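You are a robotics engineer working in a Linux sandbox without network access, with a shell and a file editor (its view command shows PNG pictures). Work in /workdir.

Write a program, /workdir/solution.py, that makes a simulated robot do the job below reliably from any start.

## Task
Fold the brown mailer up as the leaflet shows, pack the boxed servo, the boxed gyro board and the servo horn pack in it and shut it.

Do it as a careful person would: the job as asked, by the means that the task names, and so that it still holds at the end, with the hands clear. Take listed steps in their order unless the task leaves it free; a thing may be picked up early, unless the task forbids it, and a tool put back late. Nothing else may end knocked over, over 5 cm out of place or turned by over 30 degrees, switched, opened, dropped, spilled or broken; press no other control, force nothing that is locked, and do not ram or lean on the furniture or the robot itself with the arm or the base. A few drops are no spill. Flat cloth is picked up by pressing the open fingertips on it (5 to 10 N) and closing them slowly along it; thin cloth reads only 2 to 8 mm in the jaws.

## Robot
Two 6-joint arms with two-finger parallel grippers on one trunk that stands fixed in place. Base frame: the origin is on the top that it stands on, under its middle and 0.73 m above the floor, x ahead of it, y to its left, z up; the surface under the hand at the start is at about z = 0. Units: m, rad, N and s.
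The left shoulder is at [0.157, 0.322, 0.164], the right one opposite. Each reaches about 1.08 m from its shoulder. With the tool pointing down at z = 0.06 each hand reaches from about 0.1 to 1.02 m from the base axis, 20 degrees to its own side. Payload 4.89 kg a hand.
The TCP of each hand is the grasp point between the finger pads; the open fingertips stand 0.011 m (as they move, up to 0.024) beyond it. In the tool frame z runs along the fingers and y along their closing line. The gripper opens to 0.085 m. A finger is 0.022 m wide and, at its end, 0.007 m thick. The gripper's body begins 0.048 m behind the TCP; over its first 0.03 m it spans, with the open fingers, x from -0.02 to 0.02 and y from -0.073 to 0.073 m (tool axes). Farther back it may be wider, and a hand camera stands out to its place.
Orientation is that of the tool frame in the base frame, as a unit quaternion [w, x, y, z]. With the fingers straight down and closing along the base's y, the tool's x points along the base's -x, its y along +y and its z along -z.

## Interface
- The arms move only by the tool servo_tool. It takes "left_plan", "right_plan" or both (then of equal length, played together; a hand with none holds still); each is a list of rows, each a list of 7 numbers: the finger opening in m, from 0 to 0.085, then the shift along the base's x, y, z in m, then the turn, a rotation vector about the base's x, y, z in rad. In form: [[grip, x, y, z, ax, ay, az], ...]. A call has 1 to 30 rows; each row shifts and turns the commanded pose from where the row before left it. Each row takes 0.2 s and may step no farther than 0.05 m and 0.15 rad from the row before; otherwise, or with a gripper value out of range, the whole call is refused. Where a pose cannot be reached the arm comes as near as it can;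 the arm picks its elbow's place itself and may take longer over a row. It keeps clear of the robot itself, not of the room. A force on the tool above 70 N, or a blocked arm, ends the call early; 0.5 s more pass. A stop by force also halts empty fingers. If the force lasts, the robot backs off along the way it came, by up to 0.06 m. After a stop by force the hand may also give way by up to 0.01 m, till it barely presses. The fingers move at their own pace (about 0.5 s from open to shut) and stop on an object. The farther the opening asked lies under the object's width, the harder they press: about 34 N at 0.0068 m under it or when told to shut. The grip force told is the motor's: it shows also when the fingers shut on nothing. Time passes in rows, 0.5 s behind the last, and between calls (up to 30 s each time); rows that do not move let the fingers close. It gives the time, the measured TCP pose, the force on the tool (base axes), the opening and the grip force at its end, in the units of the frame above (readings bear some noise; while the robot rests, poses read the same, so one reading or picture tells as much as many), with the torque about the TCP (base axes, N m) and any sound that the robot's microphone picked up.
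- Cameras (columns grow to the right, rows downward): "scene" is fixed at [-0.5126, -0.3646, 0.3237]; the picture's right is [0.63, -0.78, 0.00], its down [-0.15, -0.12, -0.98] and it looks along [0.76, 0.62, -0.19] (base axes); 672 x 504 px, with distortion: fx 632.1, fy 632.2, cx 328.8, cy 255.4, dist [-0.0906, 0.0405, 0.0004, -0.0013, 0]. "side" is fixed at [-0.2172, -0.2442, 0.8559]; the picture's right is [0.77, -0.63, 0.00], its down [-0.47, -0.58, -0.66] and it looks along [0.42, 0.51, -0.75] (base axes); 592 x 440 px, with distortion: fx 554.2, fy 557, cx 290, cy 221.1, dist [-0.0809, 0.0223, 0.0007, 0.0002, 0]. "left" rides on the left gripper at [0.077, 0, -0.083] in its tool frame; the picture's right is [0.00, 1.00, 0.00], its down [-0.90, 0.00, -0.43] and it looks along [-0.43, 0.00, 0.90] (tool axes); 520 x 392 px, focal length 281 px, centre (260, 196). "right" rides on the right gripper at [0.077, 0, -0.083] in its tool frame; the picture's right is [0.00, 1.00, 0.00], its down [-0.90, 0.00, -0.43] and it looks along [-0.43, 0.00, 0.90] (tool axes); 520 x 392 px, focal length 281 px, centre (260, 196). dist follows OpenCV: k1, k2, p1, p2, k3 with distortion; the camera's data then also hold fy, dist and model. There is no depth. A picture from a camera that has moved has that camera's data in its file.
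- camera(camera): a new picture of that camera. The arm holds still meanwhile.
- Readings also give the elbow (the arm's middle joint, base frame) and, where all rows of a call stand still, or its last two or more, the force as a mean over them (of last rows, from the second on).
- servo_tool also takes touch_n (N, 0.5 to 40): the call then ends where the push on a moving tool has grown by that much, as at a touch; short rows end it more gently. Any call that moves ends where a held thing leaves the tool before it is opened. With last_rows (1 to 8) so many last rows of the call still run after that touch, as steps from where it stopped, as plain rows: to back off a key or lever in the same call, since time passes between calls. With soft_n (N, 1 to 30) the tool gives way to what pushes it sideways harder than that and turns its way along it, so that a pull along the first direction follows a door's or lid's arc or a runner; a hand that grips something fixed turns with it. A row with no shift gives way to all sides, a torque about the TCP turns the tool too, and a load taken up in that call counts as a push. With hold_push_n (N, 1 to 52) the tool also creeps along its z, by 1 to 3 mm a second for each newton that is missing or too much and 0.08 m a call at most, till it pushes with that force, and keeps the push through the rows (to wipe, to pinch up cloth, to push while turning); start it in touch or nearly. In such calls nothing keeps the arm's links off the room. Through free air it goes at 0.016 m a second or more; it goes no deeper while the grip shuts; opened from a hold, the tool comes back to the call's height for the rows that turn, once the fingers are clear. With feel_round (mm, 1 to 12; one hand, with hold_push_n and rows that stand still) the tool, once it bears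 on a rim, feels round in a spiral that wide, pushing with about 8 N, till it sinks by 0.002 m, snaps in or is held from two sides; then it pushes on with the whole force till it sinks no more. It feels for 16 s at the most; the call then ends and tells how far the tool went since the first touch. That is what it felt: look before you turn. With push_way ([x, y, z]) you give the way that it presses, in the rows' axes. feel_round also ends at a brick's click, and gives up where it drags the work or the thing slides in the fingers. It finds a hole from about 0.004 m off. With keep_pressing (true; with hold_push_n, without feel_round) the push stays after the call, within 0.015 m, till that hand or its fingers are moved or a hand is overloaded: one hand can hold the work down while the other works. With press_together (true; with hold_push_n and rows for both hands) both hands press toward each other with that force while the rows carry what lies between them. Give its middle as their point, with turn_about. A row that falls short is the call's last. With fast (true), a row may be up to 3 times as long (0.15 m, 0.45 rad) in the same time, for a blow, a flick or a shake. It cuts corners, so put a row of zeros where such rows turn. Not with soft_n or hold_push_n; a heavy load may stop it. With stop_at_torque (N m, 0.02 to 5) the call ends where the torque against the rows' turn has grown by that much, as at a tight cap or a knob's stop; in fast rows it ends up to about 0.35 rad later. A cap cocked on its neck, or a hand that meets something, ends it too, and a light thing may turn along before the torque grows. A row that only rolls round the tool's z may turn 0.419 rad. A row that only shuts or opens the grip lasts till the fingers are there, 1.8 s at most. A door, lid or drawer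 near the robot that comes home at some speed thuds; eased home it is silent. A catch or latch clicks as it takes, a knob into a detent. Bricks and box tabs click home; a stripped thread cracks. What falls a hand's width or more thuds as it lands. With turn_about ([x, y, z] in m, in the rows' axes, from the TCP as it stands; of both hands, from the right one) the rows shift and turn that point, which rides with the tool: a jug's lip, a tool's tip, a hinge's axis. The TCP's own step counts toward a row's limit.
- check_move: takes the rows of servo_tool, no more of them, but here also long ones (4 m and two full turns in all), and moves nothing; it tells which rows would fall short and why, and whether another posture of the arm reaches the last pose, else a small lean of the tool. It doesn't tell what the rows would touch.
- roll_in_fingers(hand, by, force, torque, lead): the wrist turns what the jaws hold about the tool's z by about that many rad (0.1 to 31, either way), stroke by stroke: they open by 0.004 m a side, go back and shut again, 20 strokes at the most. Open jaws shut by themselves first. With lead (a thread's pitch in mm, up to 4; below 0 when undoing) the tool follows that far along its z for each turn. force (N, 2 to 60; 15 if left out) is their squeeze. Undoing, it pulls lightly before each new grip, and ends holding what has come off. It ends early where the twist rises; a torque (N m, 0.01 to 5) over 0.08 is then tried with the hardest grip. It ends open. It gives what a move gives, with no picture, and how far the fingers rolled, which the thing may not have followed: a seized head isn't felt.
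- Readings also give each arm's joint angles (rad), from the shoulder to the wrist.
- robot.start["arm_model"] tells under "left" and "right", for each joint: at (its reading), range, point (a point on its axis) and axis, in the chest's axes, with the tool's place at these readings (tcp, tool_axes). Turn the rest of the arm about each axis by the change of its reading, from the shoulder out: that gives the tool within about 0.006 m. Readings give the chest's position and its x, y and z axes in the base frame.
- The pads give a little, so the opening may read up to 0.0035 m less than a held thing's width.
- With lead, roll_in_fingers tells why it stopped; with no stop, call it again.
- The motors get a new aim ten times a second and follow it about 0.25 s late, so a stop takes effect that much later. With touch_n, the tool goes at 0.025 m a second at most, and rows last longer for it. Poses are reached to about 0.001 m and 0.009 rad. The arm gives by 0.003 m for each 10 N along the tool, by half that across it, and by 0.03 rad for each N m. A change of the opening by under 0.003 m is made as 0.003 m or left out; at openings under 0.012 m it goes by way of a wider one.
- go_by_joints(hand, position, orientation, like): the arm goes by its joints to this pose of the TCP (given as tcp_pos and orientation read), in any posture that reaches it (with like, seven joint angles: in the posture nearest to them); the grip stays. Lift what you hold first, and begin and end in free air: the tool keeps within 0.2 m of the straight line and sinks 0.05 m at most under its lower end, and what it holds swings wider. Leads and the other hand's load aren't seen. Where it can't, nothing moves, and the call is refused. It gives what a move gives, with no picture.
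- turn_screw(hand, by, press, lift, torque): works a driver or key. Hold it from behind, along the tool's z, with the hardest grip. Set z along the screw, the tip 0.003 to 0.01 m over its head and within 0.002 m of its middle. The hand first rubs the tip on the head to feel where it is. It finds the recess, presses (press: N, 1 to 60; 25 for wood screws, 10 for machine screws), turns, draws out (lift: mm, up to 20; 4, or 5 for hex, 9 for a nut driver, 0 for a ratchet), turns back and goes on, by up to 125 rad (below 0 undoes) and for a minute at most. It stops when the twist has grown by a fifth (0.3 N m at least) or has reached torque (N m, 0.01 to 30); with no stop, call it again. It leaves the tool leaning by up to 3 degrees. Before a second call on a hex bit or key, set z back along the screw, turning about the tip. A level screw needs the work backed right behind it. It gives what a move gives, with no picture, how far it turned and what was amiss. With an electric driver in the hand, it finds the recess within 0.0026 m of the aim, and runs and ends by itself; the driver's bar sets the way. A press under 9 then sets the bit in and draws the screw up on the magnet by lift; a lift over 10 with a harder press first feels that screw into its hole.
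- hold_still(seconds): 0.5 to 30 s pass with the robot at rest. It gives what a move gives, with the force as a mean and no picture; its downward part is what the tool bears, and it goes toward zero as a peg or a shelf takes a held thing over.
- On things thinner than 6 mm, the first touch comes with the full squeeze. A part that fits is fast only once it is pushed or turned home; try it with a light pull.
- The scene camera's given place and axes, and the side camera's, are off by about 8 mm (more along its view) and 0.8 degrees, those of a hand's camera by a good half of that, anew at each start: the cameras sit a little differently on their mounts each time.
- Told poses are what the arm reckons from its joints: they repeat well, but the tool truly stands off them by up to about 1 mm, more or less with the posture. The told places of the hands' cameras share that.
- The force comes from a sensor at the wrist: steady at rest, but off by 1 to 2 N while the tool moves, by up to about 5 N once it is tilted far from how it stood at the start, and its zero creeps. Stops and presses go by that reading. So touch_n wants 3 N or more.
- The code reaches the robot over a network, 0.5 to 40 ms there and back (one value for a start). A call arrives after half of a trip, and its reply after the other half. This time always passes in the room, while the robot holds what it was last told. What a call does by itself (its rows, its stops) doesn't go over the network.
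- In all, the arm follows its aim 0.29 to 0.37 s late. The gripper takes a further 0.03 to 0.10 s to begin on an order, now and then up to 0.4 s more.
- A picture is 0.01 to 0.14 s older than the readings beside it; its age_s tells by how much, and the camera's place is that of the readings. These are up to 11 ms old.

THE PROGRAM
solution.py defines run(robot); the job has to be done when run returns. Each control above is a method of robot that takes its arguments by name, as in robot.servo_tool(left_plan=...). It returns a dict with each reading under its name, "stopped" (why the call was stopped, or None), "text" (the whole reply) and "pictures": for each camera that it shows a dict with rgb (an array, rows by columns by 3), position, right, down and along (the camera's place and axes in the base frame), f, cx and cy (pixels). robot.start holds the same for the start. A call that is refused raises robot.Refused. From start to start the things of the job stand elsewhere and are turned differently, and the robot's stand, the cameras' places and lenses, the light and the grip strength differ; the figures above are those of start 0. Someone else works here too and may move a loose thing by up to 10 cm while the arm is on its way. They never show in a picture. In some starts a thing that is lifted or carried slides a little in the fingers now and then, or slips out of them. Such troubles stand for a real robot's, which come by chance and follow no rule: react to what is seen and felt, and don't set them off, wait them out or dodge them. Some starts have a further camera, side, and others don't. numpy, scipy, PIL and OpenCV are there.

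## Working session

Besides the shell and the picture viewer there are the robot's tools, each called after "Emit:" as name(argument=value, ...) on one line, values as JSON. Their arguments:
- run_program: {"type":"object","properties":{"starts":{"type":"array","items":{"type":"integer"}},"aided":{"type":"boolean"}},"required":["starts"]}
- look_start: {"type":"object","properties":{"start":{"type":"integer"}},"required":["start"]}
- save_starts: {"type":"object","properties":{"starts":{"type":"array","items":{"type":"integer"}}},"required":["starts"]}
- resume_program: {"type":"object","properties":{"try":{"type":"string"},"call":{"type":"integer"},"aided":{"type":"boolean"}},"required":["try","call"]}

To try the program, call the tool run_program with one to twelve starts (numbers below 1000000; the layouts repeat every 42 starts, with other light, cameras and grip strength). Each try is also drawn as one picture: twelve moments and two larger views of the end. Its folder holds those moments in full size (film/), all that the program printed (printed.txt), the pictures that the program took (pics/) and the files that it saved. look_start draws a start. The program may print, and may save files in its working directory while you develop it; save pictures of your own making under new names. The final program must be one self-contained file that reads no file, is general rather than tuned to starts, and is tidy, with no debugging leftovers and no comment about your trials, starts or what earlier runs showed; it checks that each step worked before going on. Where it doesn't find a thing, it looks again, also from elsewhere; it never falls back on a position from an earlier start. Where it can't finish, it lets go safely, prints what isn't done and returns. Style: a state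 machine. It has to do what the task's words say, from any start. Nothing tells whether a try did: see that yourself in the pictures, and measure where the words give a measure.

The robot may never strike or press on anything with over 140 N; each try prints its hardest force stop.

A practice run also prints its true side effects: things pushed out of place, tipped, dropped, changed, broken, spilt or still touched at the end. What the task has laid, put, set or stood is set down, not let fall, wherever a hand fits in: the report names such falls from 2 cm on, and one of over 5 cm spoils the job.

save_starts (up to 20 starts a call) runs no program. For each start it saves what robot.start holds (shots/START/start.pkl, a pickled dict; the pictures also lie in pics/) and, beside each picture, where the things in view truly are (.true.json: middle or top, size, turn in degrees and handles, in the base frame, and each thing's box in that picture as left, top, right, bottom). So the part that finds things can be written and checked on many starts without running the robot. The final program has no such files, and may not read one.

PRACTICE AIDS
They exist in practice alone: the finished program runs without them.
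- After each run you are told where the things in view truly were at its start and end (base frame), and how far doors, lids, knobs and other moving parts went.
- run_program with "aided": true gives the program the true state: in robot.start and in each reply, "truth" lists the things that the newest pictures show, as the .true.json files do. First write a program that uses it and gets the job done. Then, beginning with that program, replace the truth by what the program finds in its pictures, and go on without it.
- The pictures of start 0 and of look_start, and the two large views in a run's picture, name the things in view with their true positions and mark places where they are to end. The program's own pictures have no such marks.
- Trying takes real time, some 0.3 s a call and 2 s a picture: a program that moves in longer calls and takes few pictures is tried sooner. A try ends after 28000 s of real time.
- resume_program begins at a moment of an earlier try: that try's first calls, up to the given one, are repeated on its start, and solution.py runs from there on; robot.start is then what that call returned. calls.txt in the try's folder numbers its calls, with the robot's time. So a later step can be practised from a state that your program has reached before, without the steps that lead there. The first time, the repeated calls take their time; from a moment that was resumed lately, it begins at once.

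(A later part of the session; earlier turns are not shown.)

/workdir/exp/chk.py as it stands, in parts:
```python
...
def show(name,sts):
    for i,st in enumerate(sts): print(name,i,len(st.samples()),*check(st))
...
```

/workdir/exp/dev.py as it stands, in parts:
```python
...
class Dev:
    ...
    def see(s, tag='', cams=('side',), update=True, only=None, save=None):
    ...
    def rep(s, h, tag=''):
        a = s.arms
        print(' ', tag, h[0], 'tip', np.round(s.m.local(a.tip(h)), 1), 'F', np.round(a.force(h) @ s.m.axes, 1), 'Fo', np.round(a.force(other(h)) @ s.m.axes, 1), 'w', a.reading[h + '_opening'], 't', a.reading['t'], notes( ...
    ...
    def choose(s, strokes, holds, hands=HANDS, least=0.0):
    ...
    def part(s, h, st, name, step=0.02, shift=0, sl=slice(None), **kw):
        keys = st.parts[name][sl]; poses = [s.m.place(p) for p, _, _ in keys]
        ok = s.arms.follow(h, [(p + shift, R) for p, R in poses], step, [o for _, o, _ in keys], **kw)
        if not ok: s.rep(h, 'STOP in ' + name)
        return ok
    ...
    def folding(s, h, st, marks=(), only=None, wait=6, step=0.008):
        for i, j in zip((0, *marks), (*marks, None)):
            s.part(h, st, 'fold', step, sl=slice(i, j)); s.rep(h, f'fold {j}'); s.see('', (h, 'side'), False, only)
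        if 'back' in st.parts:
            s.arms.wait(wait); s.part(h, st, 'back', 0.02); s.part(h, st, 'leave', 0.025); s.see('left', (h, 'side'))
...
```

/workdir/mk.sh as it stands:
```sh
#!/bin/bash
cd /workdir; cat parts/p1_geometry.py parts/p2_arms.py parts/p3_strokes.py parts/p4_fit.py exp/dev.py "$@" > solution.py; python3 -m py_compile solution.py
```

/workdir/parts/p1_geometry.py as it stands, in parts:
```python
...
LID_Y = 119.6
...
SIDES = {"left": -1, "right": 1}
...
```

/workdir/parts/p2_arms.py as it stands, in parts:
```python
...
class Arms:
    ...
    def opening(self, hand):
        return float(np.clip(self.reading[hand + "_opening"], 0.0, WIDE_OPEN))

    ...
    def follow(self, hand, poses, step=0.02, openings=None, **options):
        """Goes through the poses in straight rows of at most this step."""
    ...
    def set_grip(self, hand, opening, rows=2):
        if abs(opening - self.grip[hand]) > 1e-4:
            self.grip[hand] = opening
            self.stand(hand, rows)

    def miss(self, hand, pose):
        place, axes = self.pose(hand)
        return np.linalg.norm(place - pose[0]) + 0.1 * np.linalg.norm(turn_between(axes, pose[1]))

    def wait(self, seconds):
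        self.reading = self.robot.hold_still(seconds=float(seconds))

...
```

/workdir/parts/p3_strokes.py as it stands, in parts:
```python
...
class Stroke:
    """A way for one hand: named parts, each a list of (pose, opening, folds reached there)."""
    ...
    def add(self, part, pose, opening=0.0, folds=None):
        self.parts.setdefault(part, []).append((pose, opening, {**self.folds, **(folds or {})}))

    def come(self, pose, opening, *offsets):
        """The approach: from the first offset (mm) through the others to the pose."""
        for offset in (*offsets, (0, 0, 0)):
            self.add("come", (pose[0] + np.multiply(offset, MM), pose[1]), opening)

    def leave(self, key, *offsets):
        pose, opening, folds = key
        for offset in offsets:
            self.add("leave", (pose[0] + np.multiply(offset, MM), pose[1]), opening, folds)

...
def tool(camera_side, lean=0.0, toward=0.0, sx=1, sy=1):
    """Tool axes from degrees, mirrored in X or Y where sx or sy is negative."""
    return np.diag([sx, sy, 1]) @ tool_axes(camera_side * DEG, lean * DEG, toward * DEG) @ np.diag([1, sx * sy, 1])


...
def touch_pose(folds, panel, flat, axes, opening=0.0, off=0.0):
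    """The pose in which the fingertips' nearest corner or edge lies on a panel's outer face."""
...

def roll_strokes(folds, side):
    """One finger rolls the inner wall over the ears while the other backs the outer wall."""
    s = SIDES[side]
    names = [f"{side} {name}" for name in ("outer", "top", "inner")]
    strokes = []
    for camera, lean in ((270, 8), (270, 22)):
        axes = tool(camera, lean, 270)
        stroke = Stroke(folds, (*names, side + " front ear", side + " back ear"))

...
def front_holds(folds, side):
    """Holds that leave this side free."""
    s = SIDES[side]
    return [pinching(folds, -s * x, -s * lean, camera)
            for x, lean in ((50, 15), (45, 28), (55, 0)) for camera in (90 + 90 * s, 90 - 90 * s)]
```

```bash
cd /workdir; cat exp/dev.py exp/g1.py exp/g2.py
```

```text
# ---- development helpers
np.set_printoptions(suppress=True, legacy='1.25')
def truth_of(res):
    t = res['truth']; t = t['things'] if isinstance(t, dict) else t
    return {x['name'].replace('brown mailer ', ''): x for x in t}
def short(n): return n.replace('front wall','front').replace('back wall','back').replace('tuck flap','flap').replace('outer wall','outer').replace('inner wall','inner').replace('wall top','top').replace('lid wing','wing')
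def abbr(n): return ''.join(w[0] for w in n.split()).upper() if ' ' in n else n
def notes(r): return [l[:170] for l in r['text'].split('\n') if l and not l.startswith(('t:', 'left_', 'right_', 'chest', 'left joints', 'right joints','stops so far'))]
class Dev:
    def __init__(s, robot, folds={}):
        s.robot = robot; s.arms = Arms(robot); s.m = Mailer((0, 0), 0, folds); s.items = {}; s.holder = None
        for h in HANDS: s.arms.grip[h] = 0.0 if s.arms.opening(h) < 0.012 else round(s.arms.opening(h), 3)
    def see(s, tag='', cams=('side',), update=True, only=None, save=None):
        t = {}
        for c in cams:
            r = s.robot.camera(camera=c); t.update(truth_of(r))
            if save: cv2.imwrite(f'{save}_{c}.png', r['pictures'][c]['rgb'][:, :, ::-1])
        f = {short(k): v['now'] for k, v in t.items() if 'now' in v and short(k) in PANELS}
        pose = None
        for k in ('front wall', 'back wall'):
            if k in t and 'brown mailer' not in t:
                a = np.array(t[k]['axis']); yaw = np.arctan2(a[1], a[0]) + (np.pi if k == 'front wall' else 0)
                pose = (np.array(t[k]['pivot']) + turn(yaw * UP)[:, 1] * (0.0565 if k == 'front wall' else -0.0565), yaw)
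        if 'brown mailer' in t: pose = (t['brown mailer']['centre'], t['brown mailer']['yaw'] * DEG)
        for k, v in t.items():
            if k.startswith(('boxed', 'servo')): s.items[k] = v
        if update:
            if pose: s.m = Mailer(*pose, {**s.m.folds, **f})
            else: s.m.folds.update(f)
        print('SEE', tag, None if pose is None else (np.round(pose[0], 3).tolist(), round(pose[1] / DEG, 1)), t.get('brown mailer', {}).get('tilt'),
              ' '.join(f'{abbr(k)}={v}' for k, v in sorted(f.items()) if abs(v) > 1.9 and (only is None or any(o in k for o in only))))
        return t
    def rep(s, h, tag=''):
        a = s.arms
        print(' ', tag, h[0], 'tip', np.round(s.m.local(a.tip(h)), 1), 'F', np.round(a.force(h) @ s.m.axes, 1), 'Fo', np.round(a.force(other(h)) @ s.m.axes, 1), 'w', a.reading[h + '_opening'], 't', a.reading['t'], notes(a.reading) or '')
    def things(s):
        P = [np.array([[9, 9, 9.]])]
        for v in s.items.values():
            g = np.array([[x, y, z] for x in (-.5, 0, .5) for y in (-.5, 0, .5) for z in (-.5, .5)]) * v['size']
            P.append(g @ turn(v['yaw'] * DEG * UP).T + v['centre'])
        return np.vstack(P)
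    def cloud(s): return np.vstack([s.m.cloud(), s.things()])
    def choose(s, strokes, holds, hands=HANDS, least=0.0):
        T = cKDTree(s.things()); top = (-1,)
        for hand in hands:
            for i, st in enumerate(strokes):
                r, b = stroke_room(hand, st, s.m, T, max(least, top[0]))
                if not b: continue
                for j, h in enumerate(holds or [None]):
                    rr = min(r, 0.02, hold_room(other(hand), h, s.m, T, b, max(least, top[0])) if h else 1)
                    if rr > top[0] + 0.001 and rr >= least: top = (rr, hand, st, h, i, j)
                    if top[0] >= min(r, 0.02) - 0.001: break
        if top[0] < 0: raise Trouble('no fit')
        print('fit', round(top[0] * 1000), top[1], top[4:]); return top[1:4]
    def part(s, h, st, name, step=0.02, shift=0, sl=slice(None), **kw):
        keys = st.parts[name][sl]; poses = [s.m.place(p) for p, _, _ in keys]
        ok = s.arms.follow(h, [(p + shift, R) for p, R in poses], step, [o for _, o, _ in keys], **kw)
        if not ok: s.rep(h, 'STOP in ' + name)
        return ok
    def come(s, h, st):
        pose, w, _ = st.parts['come'][0]; a = s.arms
        a.set_grip(h, w, 3); a.travel(h, s.m.place(pose), s.cloud(), 0.02); s.part(h, st, 'come', 0.02)
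    def aside(s, h, st=None):
        side = 1 if h == 'left' else -1
        s.arms.travel(h, (np.array([0.42, side * 0.45, 0.36]), tool_axes(np.pi)), s.cloud(), 0.02)
    def hold(s, h, st, force=30):
        a = s.arms; s.aside(other(h)); s.come(h, st); s.holder = (h, st)
        if st.notes['kind'] == 'pinch': a.set_grip(h, 0.0, 3)
        else:
            a.shift(h, -0.02 * UP, 0.004, touch_n=5)
            a.stand(h, 6, hold_push_n=force, keep_pressing=True, push_way=[0, 0, -1])
        s.rep(h, 'hold')
    def release(s):
        h, st = s.holder; s.arms.set_grip(h, st.parts['come'][0][1], 3); s.part(h, st, 'come', 0.03, sl=slice(None, None, -1)); s.holder = None
    def raising(s, h, st, force, wait=6, marks=(), only=None):
        a = s.arms; n = s.m.axes @ st.notes['inward']
        s.come(h, st); a.shift(h, -0.02 * UP, 0.002, touch_n=4)
        a.stand(h, 16, hold_push_n=force, push_way=list(map(float, n))); s.rep(h, 'pushed')
        felt = a.pose(h)[0] - s.m.place(st.parts['felt'][0][0])[0]; print('  felt', np.round(felt @ s.m.axes * 1000, 1))
        s.part(h, st, 'walk', 0.02, felt); s.rep(h, 'walked'); s.see('walked', (h,), False, only)
        s.folding(h, st, marks, only, wait)
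    def folding(s, h, st, marks=(), only=None, wait=6, step=0.008):
        for i, j in zip((0, *marks), (*marks, None)):
            s.part(h, st, 'fold', step, sl=slice(i, j)); s.rep(h, f'fold {j}'); s.see('', (h, 'side'), False, only)
        if 'back' in st.parts:
            s.arms.wait(wait); s.part(h, st, 'back', 0.02); s.part(h, st, 'leave', 0.025); s.see('left', (h, 'side'))
    def carry(s, centre, yaw):
        a = s.arms; T = cKDTree(np.array([[9, 9, 9.]])); top = (-9,)
        for way in (wrap(yaw * DEG - s.m.yaw), wrap(yaw * DEG - s.m.yaw) - 2 * np.pi * np.sign(wrap(yaw * DEG - s.m.yaw))):
            path = [Mailer(between(s.m.centre[:2], centre, u), s.m.yaw + u * way, s.m.folds) for u in np.linspace(0, 1, 16)]
            for h in HANDS:
                for cam in (0, 180):
                    st = pinching(s.m.folds, 0, 0, cam); qs = [solve_joints(h, k.place(st.parts['hold'][0][0])) for k in path]
                    if any(q is None for q in qs) or np.abs(np.diff(qs, axis=0)).max() > 1: continue
                    r = min(min(Body(h, q, 0.003).gaps().values()) for q in qs) - abs(way) * 0.01
                    if r > top[0]: top = (r, h, st, path)
        r, h, st, path = top; print('carry', h, round(r, 3))
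        s.hold(h, st); a.follow(h, [k.place(st.parts['hold'][0][0]) for k in path], 0.012); s.m = path[-1]; s.release(); s.see('carried', (h, 'side'))
def run(robot):
    d = Dev(robot); d.see(cams=('left', 'right', 'side', 'scene')); a = d.arms
    h, st, hold = d.choose(front_strokes(d.m.folds), base_holds(d.m.folds))
    d.hold(other(h), hold); d.raising(h, st, 10, marks=(4,)); d.release()
    d.carry((0.2, -0.05), 220)
    h, st, hold = d.choose(back_strokes(d.m.folds), side_holds(d.m.folds))
    d.hold(other(h), hold, 35); d.raising(h, st, 9, marks=(4, 16, 24)); d.release()
    d.carry((0.28, -0.05), 260)
def run(robot):
    d = Dev(robot); d.see(cams=('left', 'right', 'side', 'scene')); a = d.arms; side = 'left'; h = 'left'; O = ('back', 'left')
    a.grip[h] = 0.012
    for k in range(6):
        a.shift(h, -0.003 * UP, 0.002); d.rep(h, f'down {k}'); d.see('', (h, 'side', 'scene'), False, O)
        if a.force(h)[2] > 25: break
    a.set_grip(h, 0.0, 4); d.rep(h, 'squeezed'); d.see('', (h, 'side', 'scene'), False, O, save='sq')
    a.set_grip(h, 0.016, 4); d.rep(h, 'loose'); d.see('', (h, 'side', 'scene'), False, O)
    a.set_grip(h, 0.03, 4); d.rep(h, 'open'); d.see('', (h, 'side', 'scene'), False, O)
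    a.shift(h, 0.06 * UP); d.see('', (h, 'side', 'scene'), False, O, save='up')
```

View /workdir/v/leaf_s.jpg

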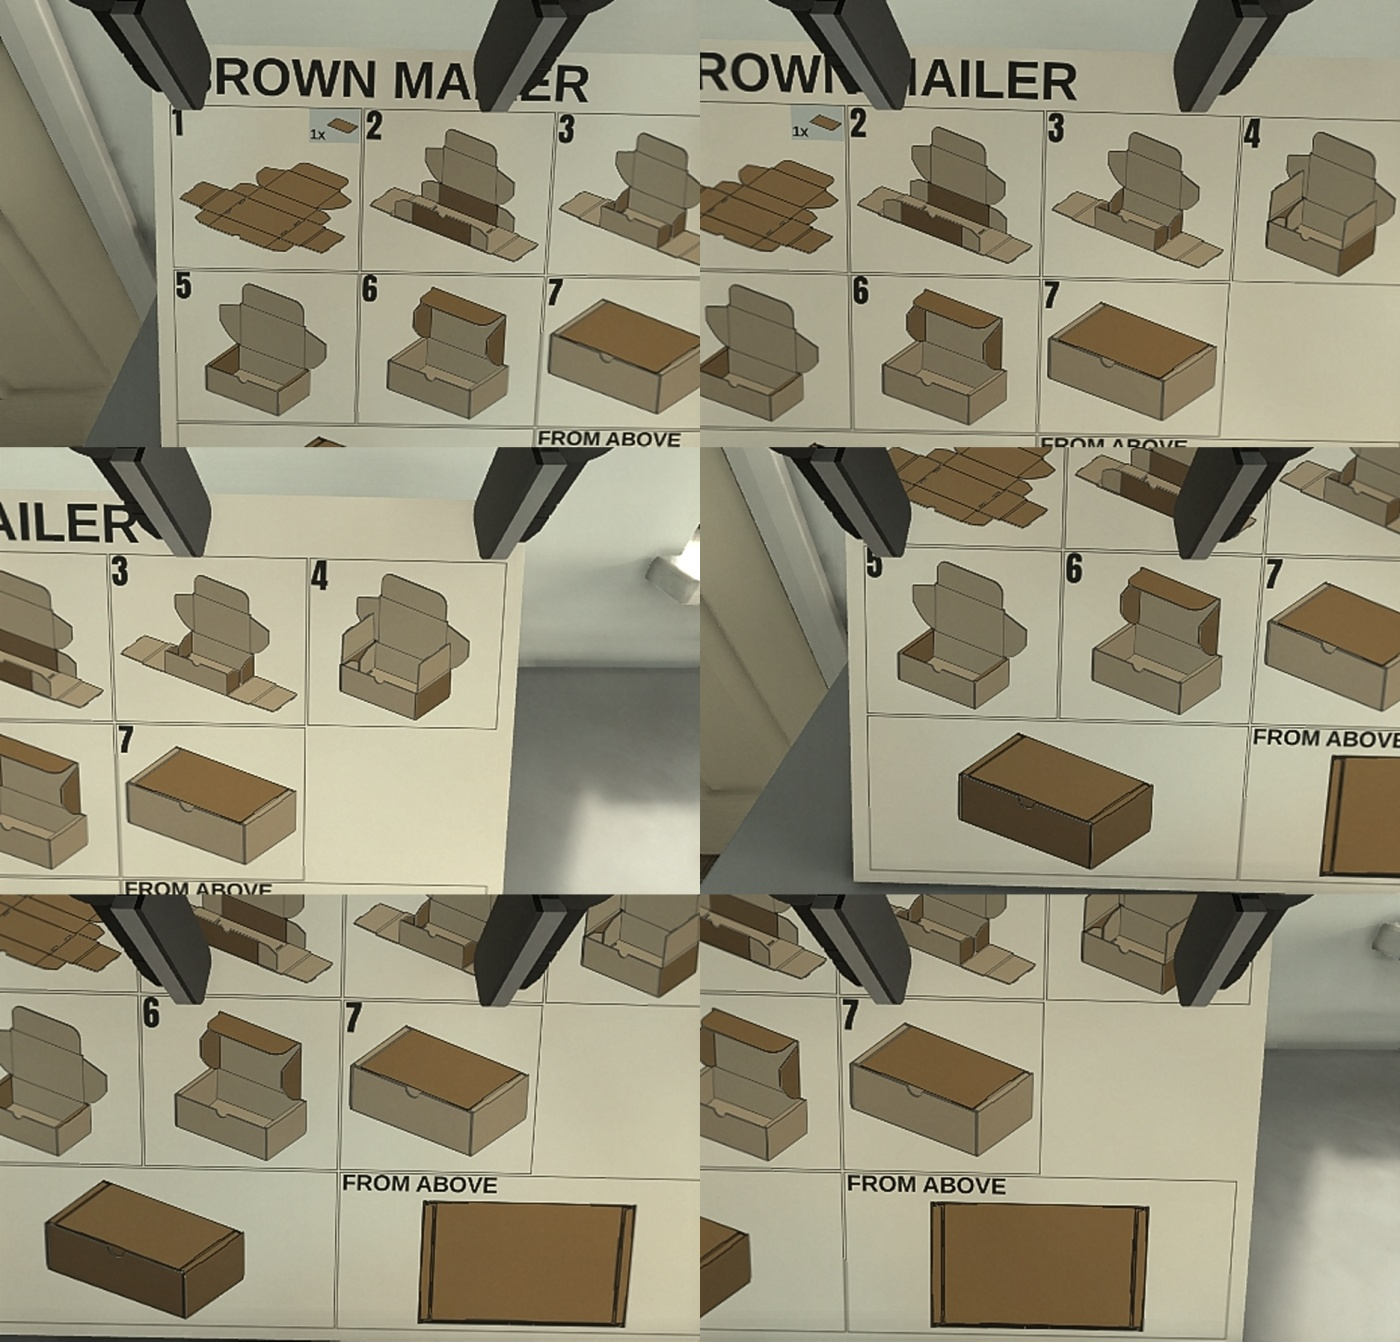

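```bash
cd /workdir; ls runs/030_start23 runs/031_start23 runs/030_start23/film; cat runs/030_start23/printed.txt | cut -c1-260 | tail -60; cat runs/031_start23/printed.txt | cut -c1-260; cat shots/23/pics/*side*.true.json | head -c 6000
```

```text
runs/030_start23:
calls.txt
film
film.png
pics
printed.txt
solution.py
sq_left.png
sq_scene.png
sq_side.png

runs/030_start23/film:
00_150s.png
01_218s.png
02_262s.png
03_284s.png
04_301s.png
05_339s.png
06_376s.png
07_414s.png
08_434s.png
09_439s.png
10_443s.png
11_445s.png

runs/031_start23:
calls.txt
film
film.png
pics
printed.txt
solution.py
sq_left.png
sq_scene.png
sq_side.png
up_left.png
up_scene.png
up_side.png
SEE  ([0.177, -0.024, 0.002], -152.0) 0 back=88.5 front=87.8 LBE=-13.8 LFE=-14.9 lid=2.1 RBE=-13.8
carry left 0.051
  hold l tip [  0.3 -57.   35.3] F [0.1 0.6 0.3] Fo [ 0.5 -0.1  0. ] w 0.0029 t 302.2 
SEE carried ([0.279, -0.089, 0.002], -100.0) 0 back=85.2 front=87.0 LFE=-14.9 RBE=-13.7
fit 20 left (0, 4)
  hold r tip [ 55.2 -56.9  36. ] F [0.3 0.1 0.4] Fo [ 0.1  0.8 -0.2] w 0.0029 t 331.9 
  fold None l tip [-56.7  32.5  10.3] F [-1.5 -0.9 -0.6] Fo [0.6 0.4 0.1] w 0.0 t 346.6 
SEE  ([0.279, -0.089, 0.002], -100.0) 0 back=81.4 LBE=156.7 LFE=-14.9
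SEE left ([0.278, -0.089, 0.002], -100.0) 0 back=80.3 front=89.9 LBE=92.3 LFE=-14.9
fit 20 left (0, 0)
  fold None l tip [-64.1 -31.4  17.7] F [-0.6  0.9 -0.6] Fo [ 0.9 -0.5  0.5] w 0.0 t 369.5 
SEE  ([0.278, -0.088, 0.002], -100.0) 0 back=80.0 LBE=92.2 LFE=158.5
SEE left ([0.279, -0.088, 0.002], -100.0) 0 back=79.8 front=89.9 LBE=92.2 LFE=93.5
fit 11 left (0, 0)
  pushed l tip [-237.2    1.8    0.2] F [-6.4  1.7  0.1] Fo [ 5.7 -1.3  2.3] w 0.0504 t 393.4 
  felt [-2.6  1.   0.1]
  walked l tip [-222.6    1.3    8.8] F [-4.6 -0.1  0.3] Fo [ 4.9 -0.8  1.8] w 0.0504 t 399.9 
SEE walked ([0.278, -0.09, 0.002], -100.0) 0 back=79.7 LBE=92.2 LFE=93.4 LI=9.4 LO=3.5 LT=9.7 RBE=-13.7
  fold None l tip [-123.8   -0.8  108.8] F [-1.1  0.1 -0.8] Fo [ 0.9 -0.4  0.2] w 0.0504 t 406.2 
SEE  ([0.279, -0.089, 0.002], -100.0) 0 back=79.7 LBE=92.2 LFE=93.4 LI=6.2 LO=74.8 LT=7.0
SEE left ([0.279, -0.089, 0.002], -100.0) 0 back=79.6 front=89.9 LFE=93.4 RBE=-13.6
SEE lifted ([0.279, -0.089, 0.002], -100.0) 0 back=79.6 LFE=93.4 RBE=-13.6
fit 10 left (0, 0)
  fold 6 l tip [-117.8   -4.   112.3] F [-1.6  0.3 -0.5] Fo [ 1.5 -0.1  0.8] w 0.0497 t 426.8 
SEE  ([0.279, -0.089, 0.002], -100.0) 0 back=79.5 LBE=92.2 LFE=93.4 LI=6.9 LO=90.5 LT=8.0
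  fold 10 l tip [-91.3  -4.1  80.9] F [0.3 0.6 3.5] Fo [0.2 0.5 0.1] w 0.0501 t 429.1 
SEE  ([0.279, -0.089, 0.002], -100.0) 0 back=79.5 LBE=92.7 LFE=93.4 LI=13.3 LO=90.4 LT=55.1
  fold None l tip [-86.1  -3.9  66.4] F [-0.8 -0.   3.9] Fo [0.7 0.7 0.2] w 0.0501 t 430.5 
SEE  ([0.279, -0.089, 0.002], -100.0) 0 back=80.1 LBE=94.8 LFE=93.4 LI=25.1 LO=90.5 LT=69.8
  shut 2 l tip [-74.2  -3.6  52.2] F [-3.6 -0.   7.2] Fo [ 2.7 -1.1  0.7] w 0.0436 t 432.7 
SEE  ([0.279, -0.089, 0.002], -100.0) 0 back=80.8 LBE=96.7 LFE=96.0 LI=41.8 LO=90.5 LT=74.8
  STOP in shut l tip [-78.9  -4.   38.4] F [-0.3  0.   3.1] Fo [1.1 0.1 0.3] w 0.0324 t 434.3 ['stopped in row 4 (left hand): the held thing left the tool; the commanded pose is now the measured one']
  shut 4 l tip [-78.9  -4.   38.4] F [-0.3  0.   3.1] Fo [1.1 0.1 0.3] w 0.0324 t 434.3 ['stopped in row 4 (left hand): the held thing left the tool; the commanded pose is now the measured one']
SEE  ([0.279, -0.089, 0.002], -100.0) 0 back=81.0 LBE=94.6 LFE=94.5 LI=68.3 LO=90.5 LT=72.4
  STOP in shut l tip [-83.2  -3.7  33.3] F [-0.7  0.3  1.3] Fo [ 0.6 -0.4  0.7] w 0.0224 t 436.3 ['stopped in row 3 (left hand): the held thing left the tool; the commanded pose is now the measured one']
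  shut 6 l tip [-83.2  -3.7  33.3] F [-0.7  0.3  1.3] Fo [ 0.6 -0.4  0.7] w 0.0224 t 436.3 ['stopped in row 3 (left hand): the held thing left the tool; the commanded pose is now the measured one']
SEE  ([0.279, -0.089, 0.002], -100.0) 0 back=81.2 LBE=92.6 LFE=93.5 LI=87.9 LO=90.2 LT=70.9
  shut 9 l tip [-88.5  -3.5  30.5] F [ 1.9 -0.7  5. ] Fo [0.  0.  0.2] w 0.0123 t 438.5 
SEE  ([0.279, -0.089, 0.002], -100.0) 0 back=81.6 LBE=89.7 LFE=89.5 LI=104.5 LO=89.6 LT=70.5
  squeezed l tip [-89.4  -3.3  30.4] F [-1.2 -0.4  5.2] Fo [1.2 0.5 0.2] w 0.0092 t 440.3 
SEE  ([0.279, -0.09, 0.002], -100.0) 0 back=82.2 LBE=89.6 LFE=89.6 LI=110.7 LO=90.0 LT=69.3
  loose l tip [-89.2  -3.5  30.5] F [ 1.4 -0.3  0.8] Fo [-0.8  0.7  0. ] w 0.0164 t 442.6 
SEE  ([0.279, -0.089, 0.002], -100.0) 0 back=82.3 LBE=89.4 LFE=89.5 LI=105.6 LO=89.5 LT=66.5
  open l tip [-89.   -3.6  31.4] F [0.9 0.1 1. ] Fo [-0.9  0.5 -0.1] w 0.0304 t 444.4 
SEE  ([0.278, -0.089, 0.002], -100.0) 0 back=82.3 LBE=89.2 LFE=89.5 LI=96.9 LO=88.7 LT=63.6
SEE  ([0.279, -0.089, 0.002], -100.0) 0 back=81.6 front=89.9 LBE=89.7 LFE=89.5 LI=104.5 LO=89.6 LT=70.5 RBE=-13.6
  down 0 l tip [-88.3  -3.1  28.3] F [1.4 0.6 7. ] Fo [-0.2  0.2  0.2] w 0.0123 t 439.8 
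SEE  ([0.279, -0.089, 0.002], -100.0) 0 back=81.7 LBE=89.7 LFE=89.5 LI=104.5 LO=89.6 LT=70.5
  down 1 l tip [-88.5  -3.4  26.4] F [1.1 0.6 7.9] Fo [-0.3  0.  -0.1] w 0.0127 t 441.0 
SEE  ([0.279, -0.089, 0.002], -100.0) 0 back=81.8 LBE=89.7 LFE=89.5 LI=104.6 LO=89.6 LT=70.4
  down 2 l tip [-88.3  -3.1  23.3] F [1.  0.8 8.9] Fo [-0.2  0.1  0.3] w 0.0127 t 442.2 
SEE  ([0.279, -0.089, 0.002], -100.0) 0 back=81.9 LBE=89.7 LFE=89.5 LI=104.7 LO=89.6 LT=70.4
  down 3 l tip [-88.2  -3.   20.4] F [ 1.3  0.6 10.3] Fo [-0.4  0.1  0.2] w 0.0133 t 443.4 
SEE  ([0.279, -0.089, 0.002], -100.0) 0 back=82.0 LBE=89.7 LFE=89.5 LI=104.8 LO=89.6 LT=70.3
  down 4 l tip [-88.1  -3.3  17.8] F [ 1.1  0.3 10.2] Fo [ 0.2 -0.2  0.1] w 0.0133 t 444.6 
SEE  ([0.279, -0.089, 0.002], -100.0) 0 back=82.0 LBE=89.7 LFE=89.5 LI=105.4 LO=89.6 LT=70.1
  down 5 l tip [-88.3  -3.3  14.4] F [1.1 0.6 8.9] Fo [-0.2  0.3  0.2] w 0.0127 t 445.8 
SEE  ([0.279, -0.089, 0.002], -100.0) 0 back=82.0 LBE=89.7 LFE=89.5 LI=106.4 LO=89.7 LT=69.7
  squeezed l tip [-89.3  -3.5  13.8] F [-2.8 -0.7  7.8] Fo [ 3.1 -0.1  0.5] w 0.0092 t 447.6 
SEE  ([0.278, -0.09, 0.002], -100.0) 0 back=82.3 LBE=89.6 LFE=89.6 LI=110.7 LO=90.0 LT=69.4
  loose l tip [-89.4  -3.8  13.7] F [ 1.  -0.1 -0.3] Fo [-0.9  0.9 -0.2] w 0.0164 t 449.9 
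SEE  ([0.279, -0.089, 0.002], -100.0) 0 back=82.3 LBE=89.5 LFE=89.5 LI=108.4 LO=89.7 LT=66.7
  open l tip [-89.2  -3.8  14.6] F [0.5 0.2 0.5] Fo [-0.1  0.5 -0.1] w 0.0304 t 451.7 
SEE  ([0.278, -0.089, 0.002], -100.0) 0 back=82.3 LBE=89.3 LFE=89.5 LI=102.5 LO=89.2 LT=64.8
SEE  ([0.278, -0.089, 0.002], -100.0) 0 back=82.1 LBE=87.9 LFE=89.4 LI=66.6 LO=68.9 LT=42.0
{"time_s": 0.0, "things": [{"name": "brown mailer", "centre": [0.271, -0.088, 0.002], "size": [0.186, 0.113, 0.003], "yaw": 123.0, "tilt": 0, "foot_top_z": [0.0, 0.003], "box": [243, 216, 331, 305]}, {"name": "boxed servo", "centre": [0.241, -0.355, 0.01], "size": [0.058, 0.042, 0.02], "yaw": -131.0, "tilt": 0, "foot_top_z": [0.0, 0.02], "box": [154, 265, 187, 294]}, {"name": "brown mailer inside", "top": [0.267, -0.09, 0.003], "size": [0.142, 0.086], "yaw": 123.0}, {"name": "boxed gyro board", "centre": [0.056, 0.094, 0.009], "size": [0.054, 0.038, 0.017], "yaw": 40.0, "tilt": 0, "foot_top_z": [0.0, 0.017], "box": [318, 147, 345, 171]}, {"name": "servo horn pack", "centre": [0.261, 0.208, 0.009], "size": [0.05, 0.036, 0.017], "yaw": -30.0, "tilt": 0, "foot_top_z": [0.0, 0.017], "box": [396, 207, 415, 231]}, {"name": "brown mailer front wall", "centre": [0.344, -0.04, 0.002], "moves": "turns", "axis": [0.55, -0.84, 0.0], "pivot": [0.318, -0.057, 0.002], "now": 0.0, "shut_open": [90.0, 0.0], "box": [281, 245, 353, 322]}, {"name": "brown mailer left front ear", "centre": [0.406, -0.137, 0.002], "handles": [[0.414, -0.155, 0.002]], "moves": "turns", "axis": [-0.84, -0.55, 0.0], "pivot": [0.394, -0.115, 0.002], "now": -0.0, "shut_open": [90.0, 0.0], "box": [268, 305, 303, 336]}, {"name": "brown mailer right front ear", "centre": [0.28, 0.055, 0.002], "handles": [[0.266, 0.07, 0.002]], "moves": "turns", "axis": [0.84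, 0.55, 0.0], "pivot": [0.296, 0.036, 0.002], "now": -0.0, "shut_open": [90.0, 0.0], "box": [332, 231, 360, 261]}, {"name": "brown mailer left inner wall", "centre": [0.377, -0.251, 0.002], "handles": [[0.39, -0.27, 0.002]], "moves": "turns", "axis": [-0.84, -0.55, 0.0], "pivot": [0.36, -0.225, 0.002], "now": 0.0, "shut_open": [90.0, 0.0], "box": [205, 298, 259, 350]}, {"name": "brown mailer left wall top", "centre": [0.358, -0.222, 0.002], "moves": "turns", "axis": [-0.84, -0.55, 0.0], "pivot": [0.357, -0.219, 0.002], "now": 0.0, "shut_open": [90.0, 0.0], "box": [223, 296, 261, 328]}]}
```

```bash
cd /workdir; python3 -c "
import cv2,numpy as np
a=cv2.imread('runs/030_start23/sq_left.png');b=cv2.imread('runs/030_start23/sq_side.png');c=cv2.imread('runs/030_start23/sq_scene.png');d=cv2.imread('runs/031_start23/up_left.png')
f=lambda x:cv2.resize(x,(780,588))
cv2.imwrite('v/tmp.jpg',np.vstack([np.hstack([f(a),f(b)]),np.hstack([f(c),f(d)])]))"; tail -30 runs/030_start23/calls.txt | cut -c1-200
```

```text
188 430.5 s camera
189 430.6 s camera
190 432.7 s servo_tool
191 432.7 s camera
192 432.7 s camera
193 432.8 s camera
194 434.3 s servo_tool
195 434.3 s camera
196 434.3 s camera
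197 434.4 s camera
198 436.3 s servo_tool
199 436.3 s camera
200 436.4 s camera
201 436.4 s camera
202 438.5 s servo_tool
203 438.6 s camera
204 438.6 s camera
205 438.6 s camera
206 440.3 s servo_tool
207 440.4 s camera
208 440.4 s camera
209 440.5 s camera
210 442.6 s servo_tool
211 442.6 s camera
212 442.7 s camera
213 442.7 s camera
214 444.4 s servo_tool
215 444.4 s camera
216 444.5 s camera
217 444.5 s camera
```

View /workdir/v/tmp.jpg

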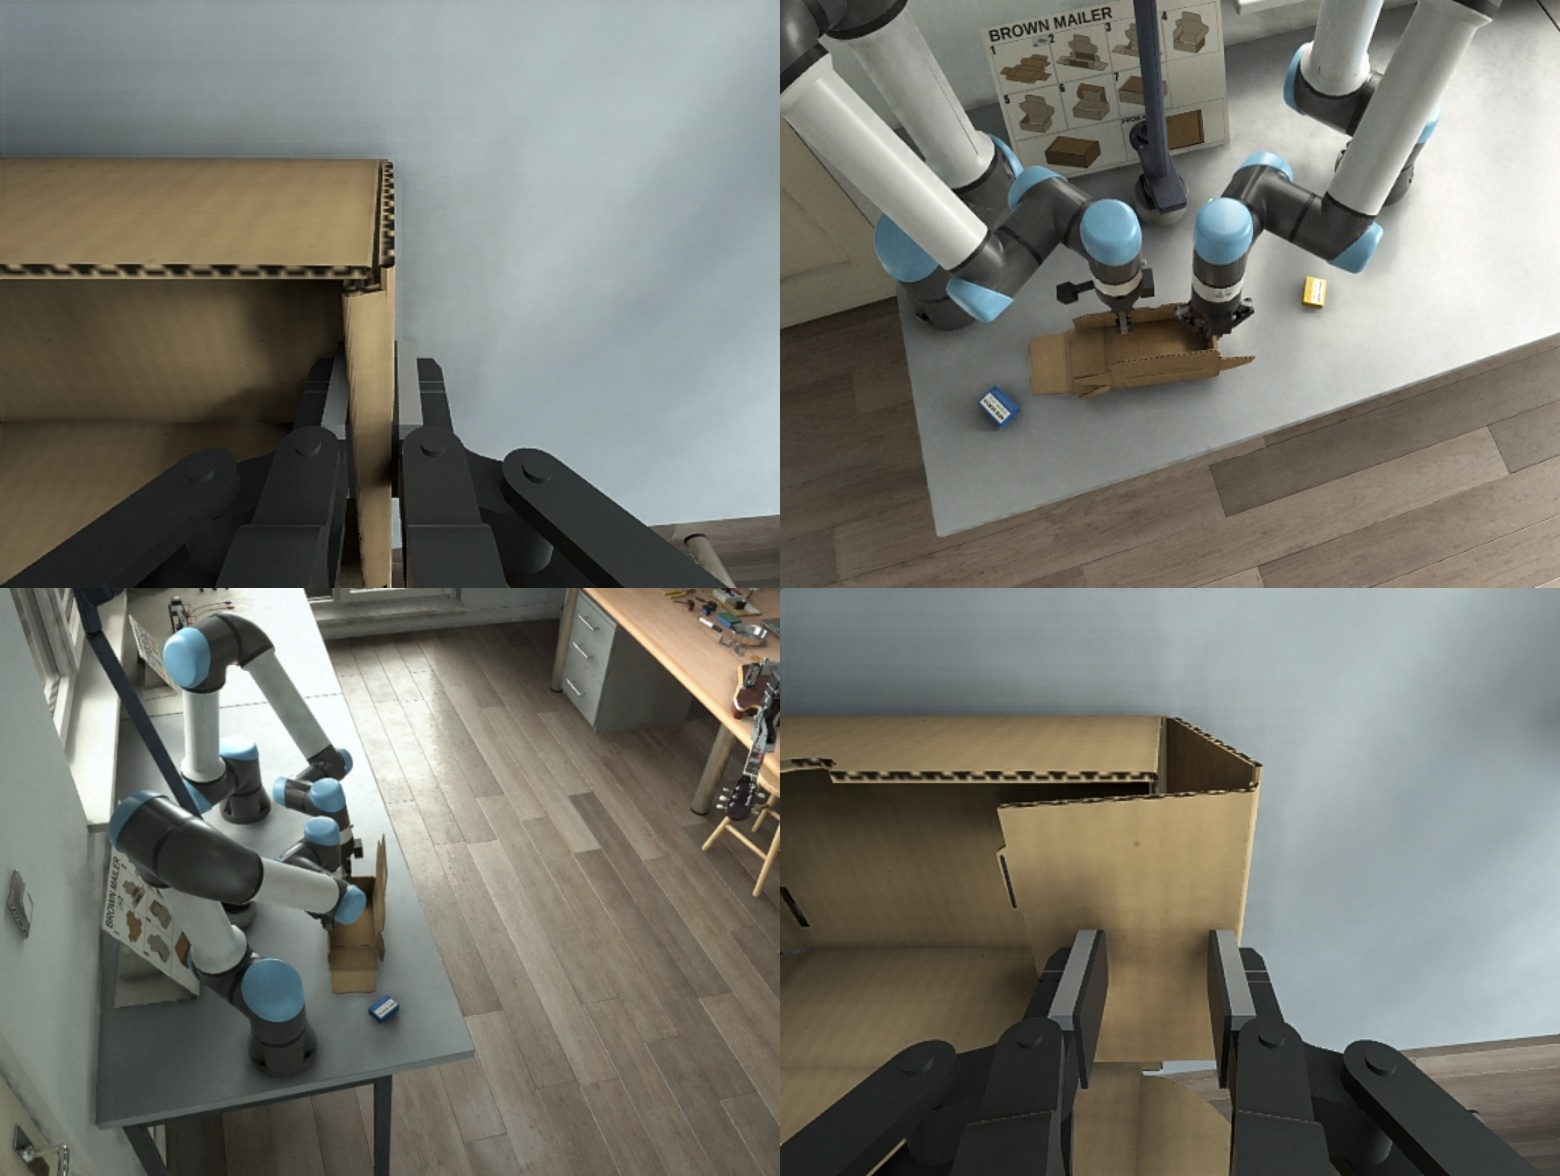

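```bash
cd /workdir; sed -n '150,188p' runs/030_start23/calls.txt | tr '\n' ';' | cut -c1-1500; echo; tail -25 runs/030_start23/solution.py; cat exp/chk.py
```

```text
150 361.4 s servo_tool;151 363.2 s servo_tool;152 369.5 s servo_tool;153 369.6 s camera;154 369.6 s camera;155 376.2 s hold_still;156 378.6 s servo_tool;157 380.1 s servo_tool;158 380.1 s camera;159 380.2 s camera;160 382.0 s servo_tool;161 385.9 s servo_tool;162 387.6 s servo_tool;163 389.5 s servo_tool;164 393.4 s servo_tool;165 399.9 s servo_tool;166 399.9 s camera;167 406.2 s servo_tool;168 406.2 s camera;169 406.3 s camera;170 409.8 s hold_still;171 412.3 s servo_tool;172 413.8 s servo_tool;173 413.8 s camera;174 413.8 s camera;175 413.9 s camera;176 413.9 s camera;177 414.0 s camera;178 414.0 s camera;179 418.8 s servo_tool;180 420.5 s servo_tool;181 426.8 s servo_tool;182 426.8 s camera;183 426.9 s camera;184 429.1 s servo_tool;185 429.2 s camera;186 429.2 s camera;187 430.5 s servo_tool;188 430.5 s camera;

                for cam in (0, 180):
                    st = pinching(s.m.folds, 0, 0, cam); qs = [solve_joints(h, k.place(st.parts['hold'][0][0])) for k in path]
                    if any(q is None for q in qs) or np.abs(np.diff(qs, axis=0)).max() > 1: continue
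                    r = min(min(Body(h, q, 0.003).gaps().values()) for q in qs) - abs(way) * 0.01
                    if r > top[0]: top = (r, h, st, path)
        r, h, st, path = top; print('carry', h, round(r, 3))
        s.hold(h, st); a.follow(h, [k.place(st.parts['hold'][0][0]) for k in path], 0.012); s.m = path[-1]; s.release(); s.see('carried', (h, 'side'))
def run(robot):
    d = Dev(robot); d.see(cams=('left', 'right', 'side', 'scene')); a = d.arms; side = 'left'; h = 'left'; O = ('back', 'left')
    a.shift('right', d.m.axes @ [0, 0.07, 0.02]); a.shift('left', -0.08 * a.pose('left')[1][:, 2])
    d.carry((0.28, -0.09), 260)
    d.m.folds['front'] = 90; f = d.m.folds
    _, st, hold = d.choose(back_ear_strokes(f, side), front_holds(f, side), [h])
    d.hold(other(h), hold); d.come(h, st); d.folding(h, st, (), O)
    f = d.m.folds; _, st, _ = d.choose([front_ear_strokes(f, side)[k] for k in (0, 2, 3)], [hold], [h])
    d.come(h, st); d.folding(h, st, (), O)
    f = d.m.folds; _, st, _ = d.choose(lift_strokes(f, side), [hold], [h], -0.005)
    d.raising(h, st, 7, 3, (), O); d.see('lifted', ('left', 'right', 'scene', 'side'), True, O)
    f = d.m.folds; _, st, _ = d.choose(roll_strokes(f, side), [hold], [h], -0.005)
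    d.come(h, st); d.folding(h, st, (6, 10), O)
    for i, j in ((0, 2), (2, 4), (4, 6), (6, 9)):
        d.part(h, st, 'shut', 0.004, sl=slice(i, j)); d.rep(h, f'shut {j}'); d.see('', (h, 'side', 'scene'), False, O)
    a.set_grip(h, 0.0, 4); d.rep(h, 'squeezed'); d.see('', (h, 'side', 'scene'), False, O, save='sq')
    a.set_grip(h, 0.016, 4); d.rep(h, 'loose'); d.see('', (h, 'side', 'scene'), False, O)
    a.set_grip(h, 0.03, 4); d.rep(h, 'open'); d.see('', (h, 'side', 'scene'), False, O)
# hand-against-mailer clearance of every stroke variant
from solution import *
DD={n:fill_outline(p[3],4.0) for n,p in PANELS.items()}
def dense(folds,names):
    fr=panel_frames(folds)
    return np.vstack([(np.column_stack([DD[n],np.full(len(DD[n]),1.5)])@fr[n][0].T+fr[n][1])*MM for n in names])
def check(st):
    w=(9,);w2=(9,)
    for part,keys in st.parts.items():
        for i,(pose,op,f) in enumerate(keys):
            B=place_hand(pose,op); s=(pose[0]+pose[1][:,2]*tip_length(op)-B[:,:3])@pose[1][:,2]
            for n in PANELS:
                c=dense(f,[n])
                if c[:,2].max()<0.006: continue
                g=cKDTree(c).query(B[:,:3])[0]-B[:,3]-0.0015
                if n in st.touches: w2=min(w2,(round(g[s>0.03].min()*1000,1),n,part,i))
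                else: w=min(w,(round(g.min()*1000,1),n,part,i))
    return w,w2
def show(name,sts):
    for i,st in enumerate(sts): print(name,i,len(st.samples()),*check(st))
if __name__=='__main__':
    show('front',front_strokes({}))
    f={'front':88}; show('back',back_strokes(f))
    f['back']=85; show('back ear',back_ear_strokes(f,'right')); f['right back ear']=95
    show('front ear',front_ear_strokes(f,'right')); f['right front ear']=95
    show('lift',lift_strokes(f,'right')); f.update({'right outer':42,'right top':2,'right inner':2})
    show('roll',roll_strokes(f,'right'))
```

```bash
cd /workdir; python3 - <<'E'
import re
s=open('parts/p3_strokes.py').read()
s=s.replace('''def roll_strokes(folds, side):''','''def upright_strokes(folds, side):
    """Pushes the back wall forward, by the root of a wing, till its ears stand on the base."""
    s = SIDES[side]
    wing = side + " wing"
    strokes = []
    for camera, lean, toward in ((270, 25, 20), (315, 25, 20), (0, 25, 20), (90, 25, 20), (180, 35, 20), (45, 25, 20)):
        axes = tool(camera, lean, toward, s)
        stroke = Stroke(folds, (wing,))

        def pose_at(back, lid=0.0, off=0.0):
            return touch_pose({**folds, "back": back, "lid": lid}, wing, (s * 104, LID_Y + 68), axes, off=off)

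        stroke.come(pose_at(72), 0.0, (s * 40, 0, 70))
        for back, lid in ((80, 0), (86, 0), (91, 0), (91, 6)):
            stroke.add("fold", pose_at(back, lid), 0.0, {"back": back, "lid": lid})
        for back in (91, 88, 85, 82):
            stroke.add("back", pose_at(back), 0.0, {"back": max(back, 87)})
        stroke.leave(stroke.parts["back"][-1], (s * 40, 0, 70))
        strokes.append(stroke)
    return strokes


def roll_strokes(folds, side):''')
open('parts/p3_strokes.py','w').write(s)
s=open('exp/dev.py').read()
s=s.replace('''        ok = s.arms.follow(h, [(p + shift, R) for p, R in poses], step, [o for _, o, _ in keys], **kw)
        if not ok: s.rep(h, 'STOP in ' + name)
        return ok''','''        poses = [(p + shift, R) for p, R in poses]; ops = [o for _, o, _ in keys]
        for _ in range(8):
            ok = s.arms.follow(h, poses, step, ops, **kw)
            if ok or 'left the tool' not in s.arms.reading['stopped']: break
            k = int(np.argmin([s.arms.miss(h, p) + abs(s.arms.opening(h) - o) for p, o in zip(poses, ops)])); k = min(k + 1, len(poses) - 1)
            poses, ops = poses[k:], ops[k:]
        if not ok: s.rep(h, 'STOP in ' + name)
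        return ok''')
open('exp/dev.py','w').write(s)
E
cat > exp/g2.py <<'E'
def run(robot):
    d = Dev(robot, {'left outer': 39, 'left top': 2, 'left inner': 2, 'left back ear': 92}); d.see(cams=('left', 'right', 'side', 'scene')); a = d.arms; side = 'left'; h = 'left'; O = ('back', 'left', 'lid')
    a.grip['right'] = 0.0; f = d.m.folds; hold = front_holds(f, side)[4]
    _, st, _ = d.choose(upright_strokes(f, side), [hold], [h], -0.005)
    d.come(h, st); d.part(h, st, 'fold', 0.005); d.rep(h, 'pushed'); d.see('', (h, 'side', 'scene'), False, O)
    a.wait(2); d.part(h, st, 'back', 0.002); d.see('', (h, 'side', 'scene'), False, O); d.part(h, st, 'leave', 0.02); d.see('', (h, 'side', 'scene'), True, O)
    f = d.m.folds; _, st, _ = d.choose(roll_strokes(f, side), [hold], [h], -0.005)
    d.come(h, st); d.folding(h, st, (6, 10), O)
    for i, j in ((0, 2), (2, 4), (4, 6), (6, 9)):
        d.part(h, st, 'shut', 0.004, sl=slice(i, j)); d.rep(h, f'shut {j}'); d.see('', (h, 'side', 'scene'), False, O)
    a.set_grip(h, 0.0, 4); d.rep(h, 'squeezed'); d.see('', (h, 'side', 'scene'), False, O, save='sq')
    a.set_grip(h, 0.016, 4); d.rep(h, 'loose'); d.see('', (h, 'side', 'scene'), False, O)
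    a.set_grip(h, 0.03, 4); d.rep(h, 'open'); d.see('', (h, 'side', 'scene'), False, O)
E
./mk.sh exp/g2.py; PYTHONPATH=$PYTHONPATH:exp:. python3 -c "
from chk import *
f={'front':90,'back':80,'left back ear':92,'left front ear':92,'left outer':39}
show('up',upright_strokes(f,'left'))"
```

```text
up 0 6 (9,) (3.8, 'left wing', 'fold', 0)
up 1 6 (9,) (3.9, 'left wing', 'fold', 0)
up 2 6 (8.2, 'lid', 'fold', 3) (2.3, 'left wing', 'fold', 0)
up 3 6 (9,) (3.8, 'left wing', 'fold', 0)
up 4 6 (7.7, 'lid', 'fold', 3) (0.8, 'left wing', 'fold', 0)
up 5 6 (9,) (3.6, 'left wing', 'fold', 0)
```

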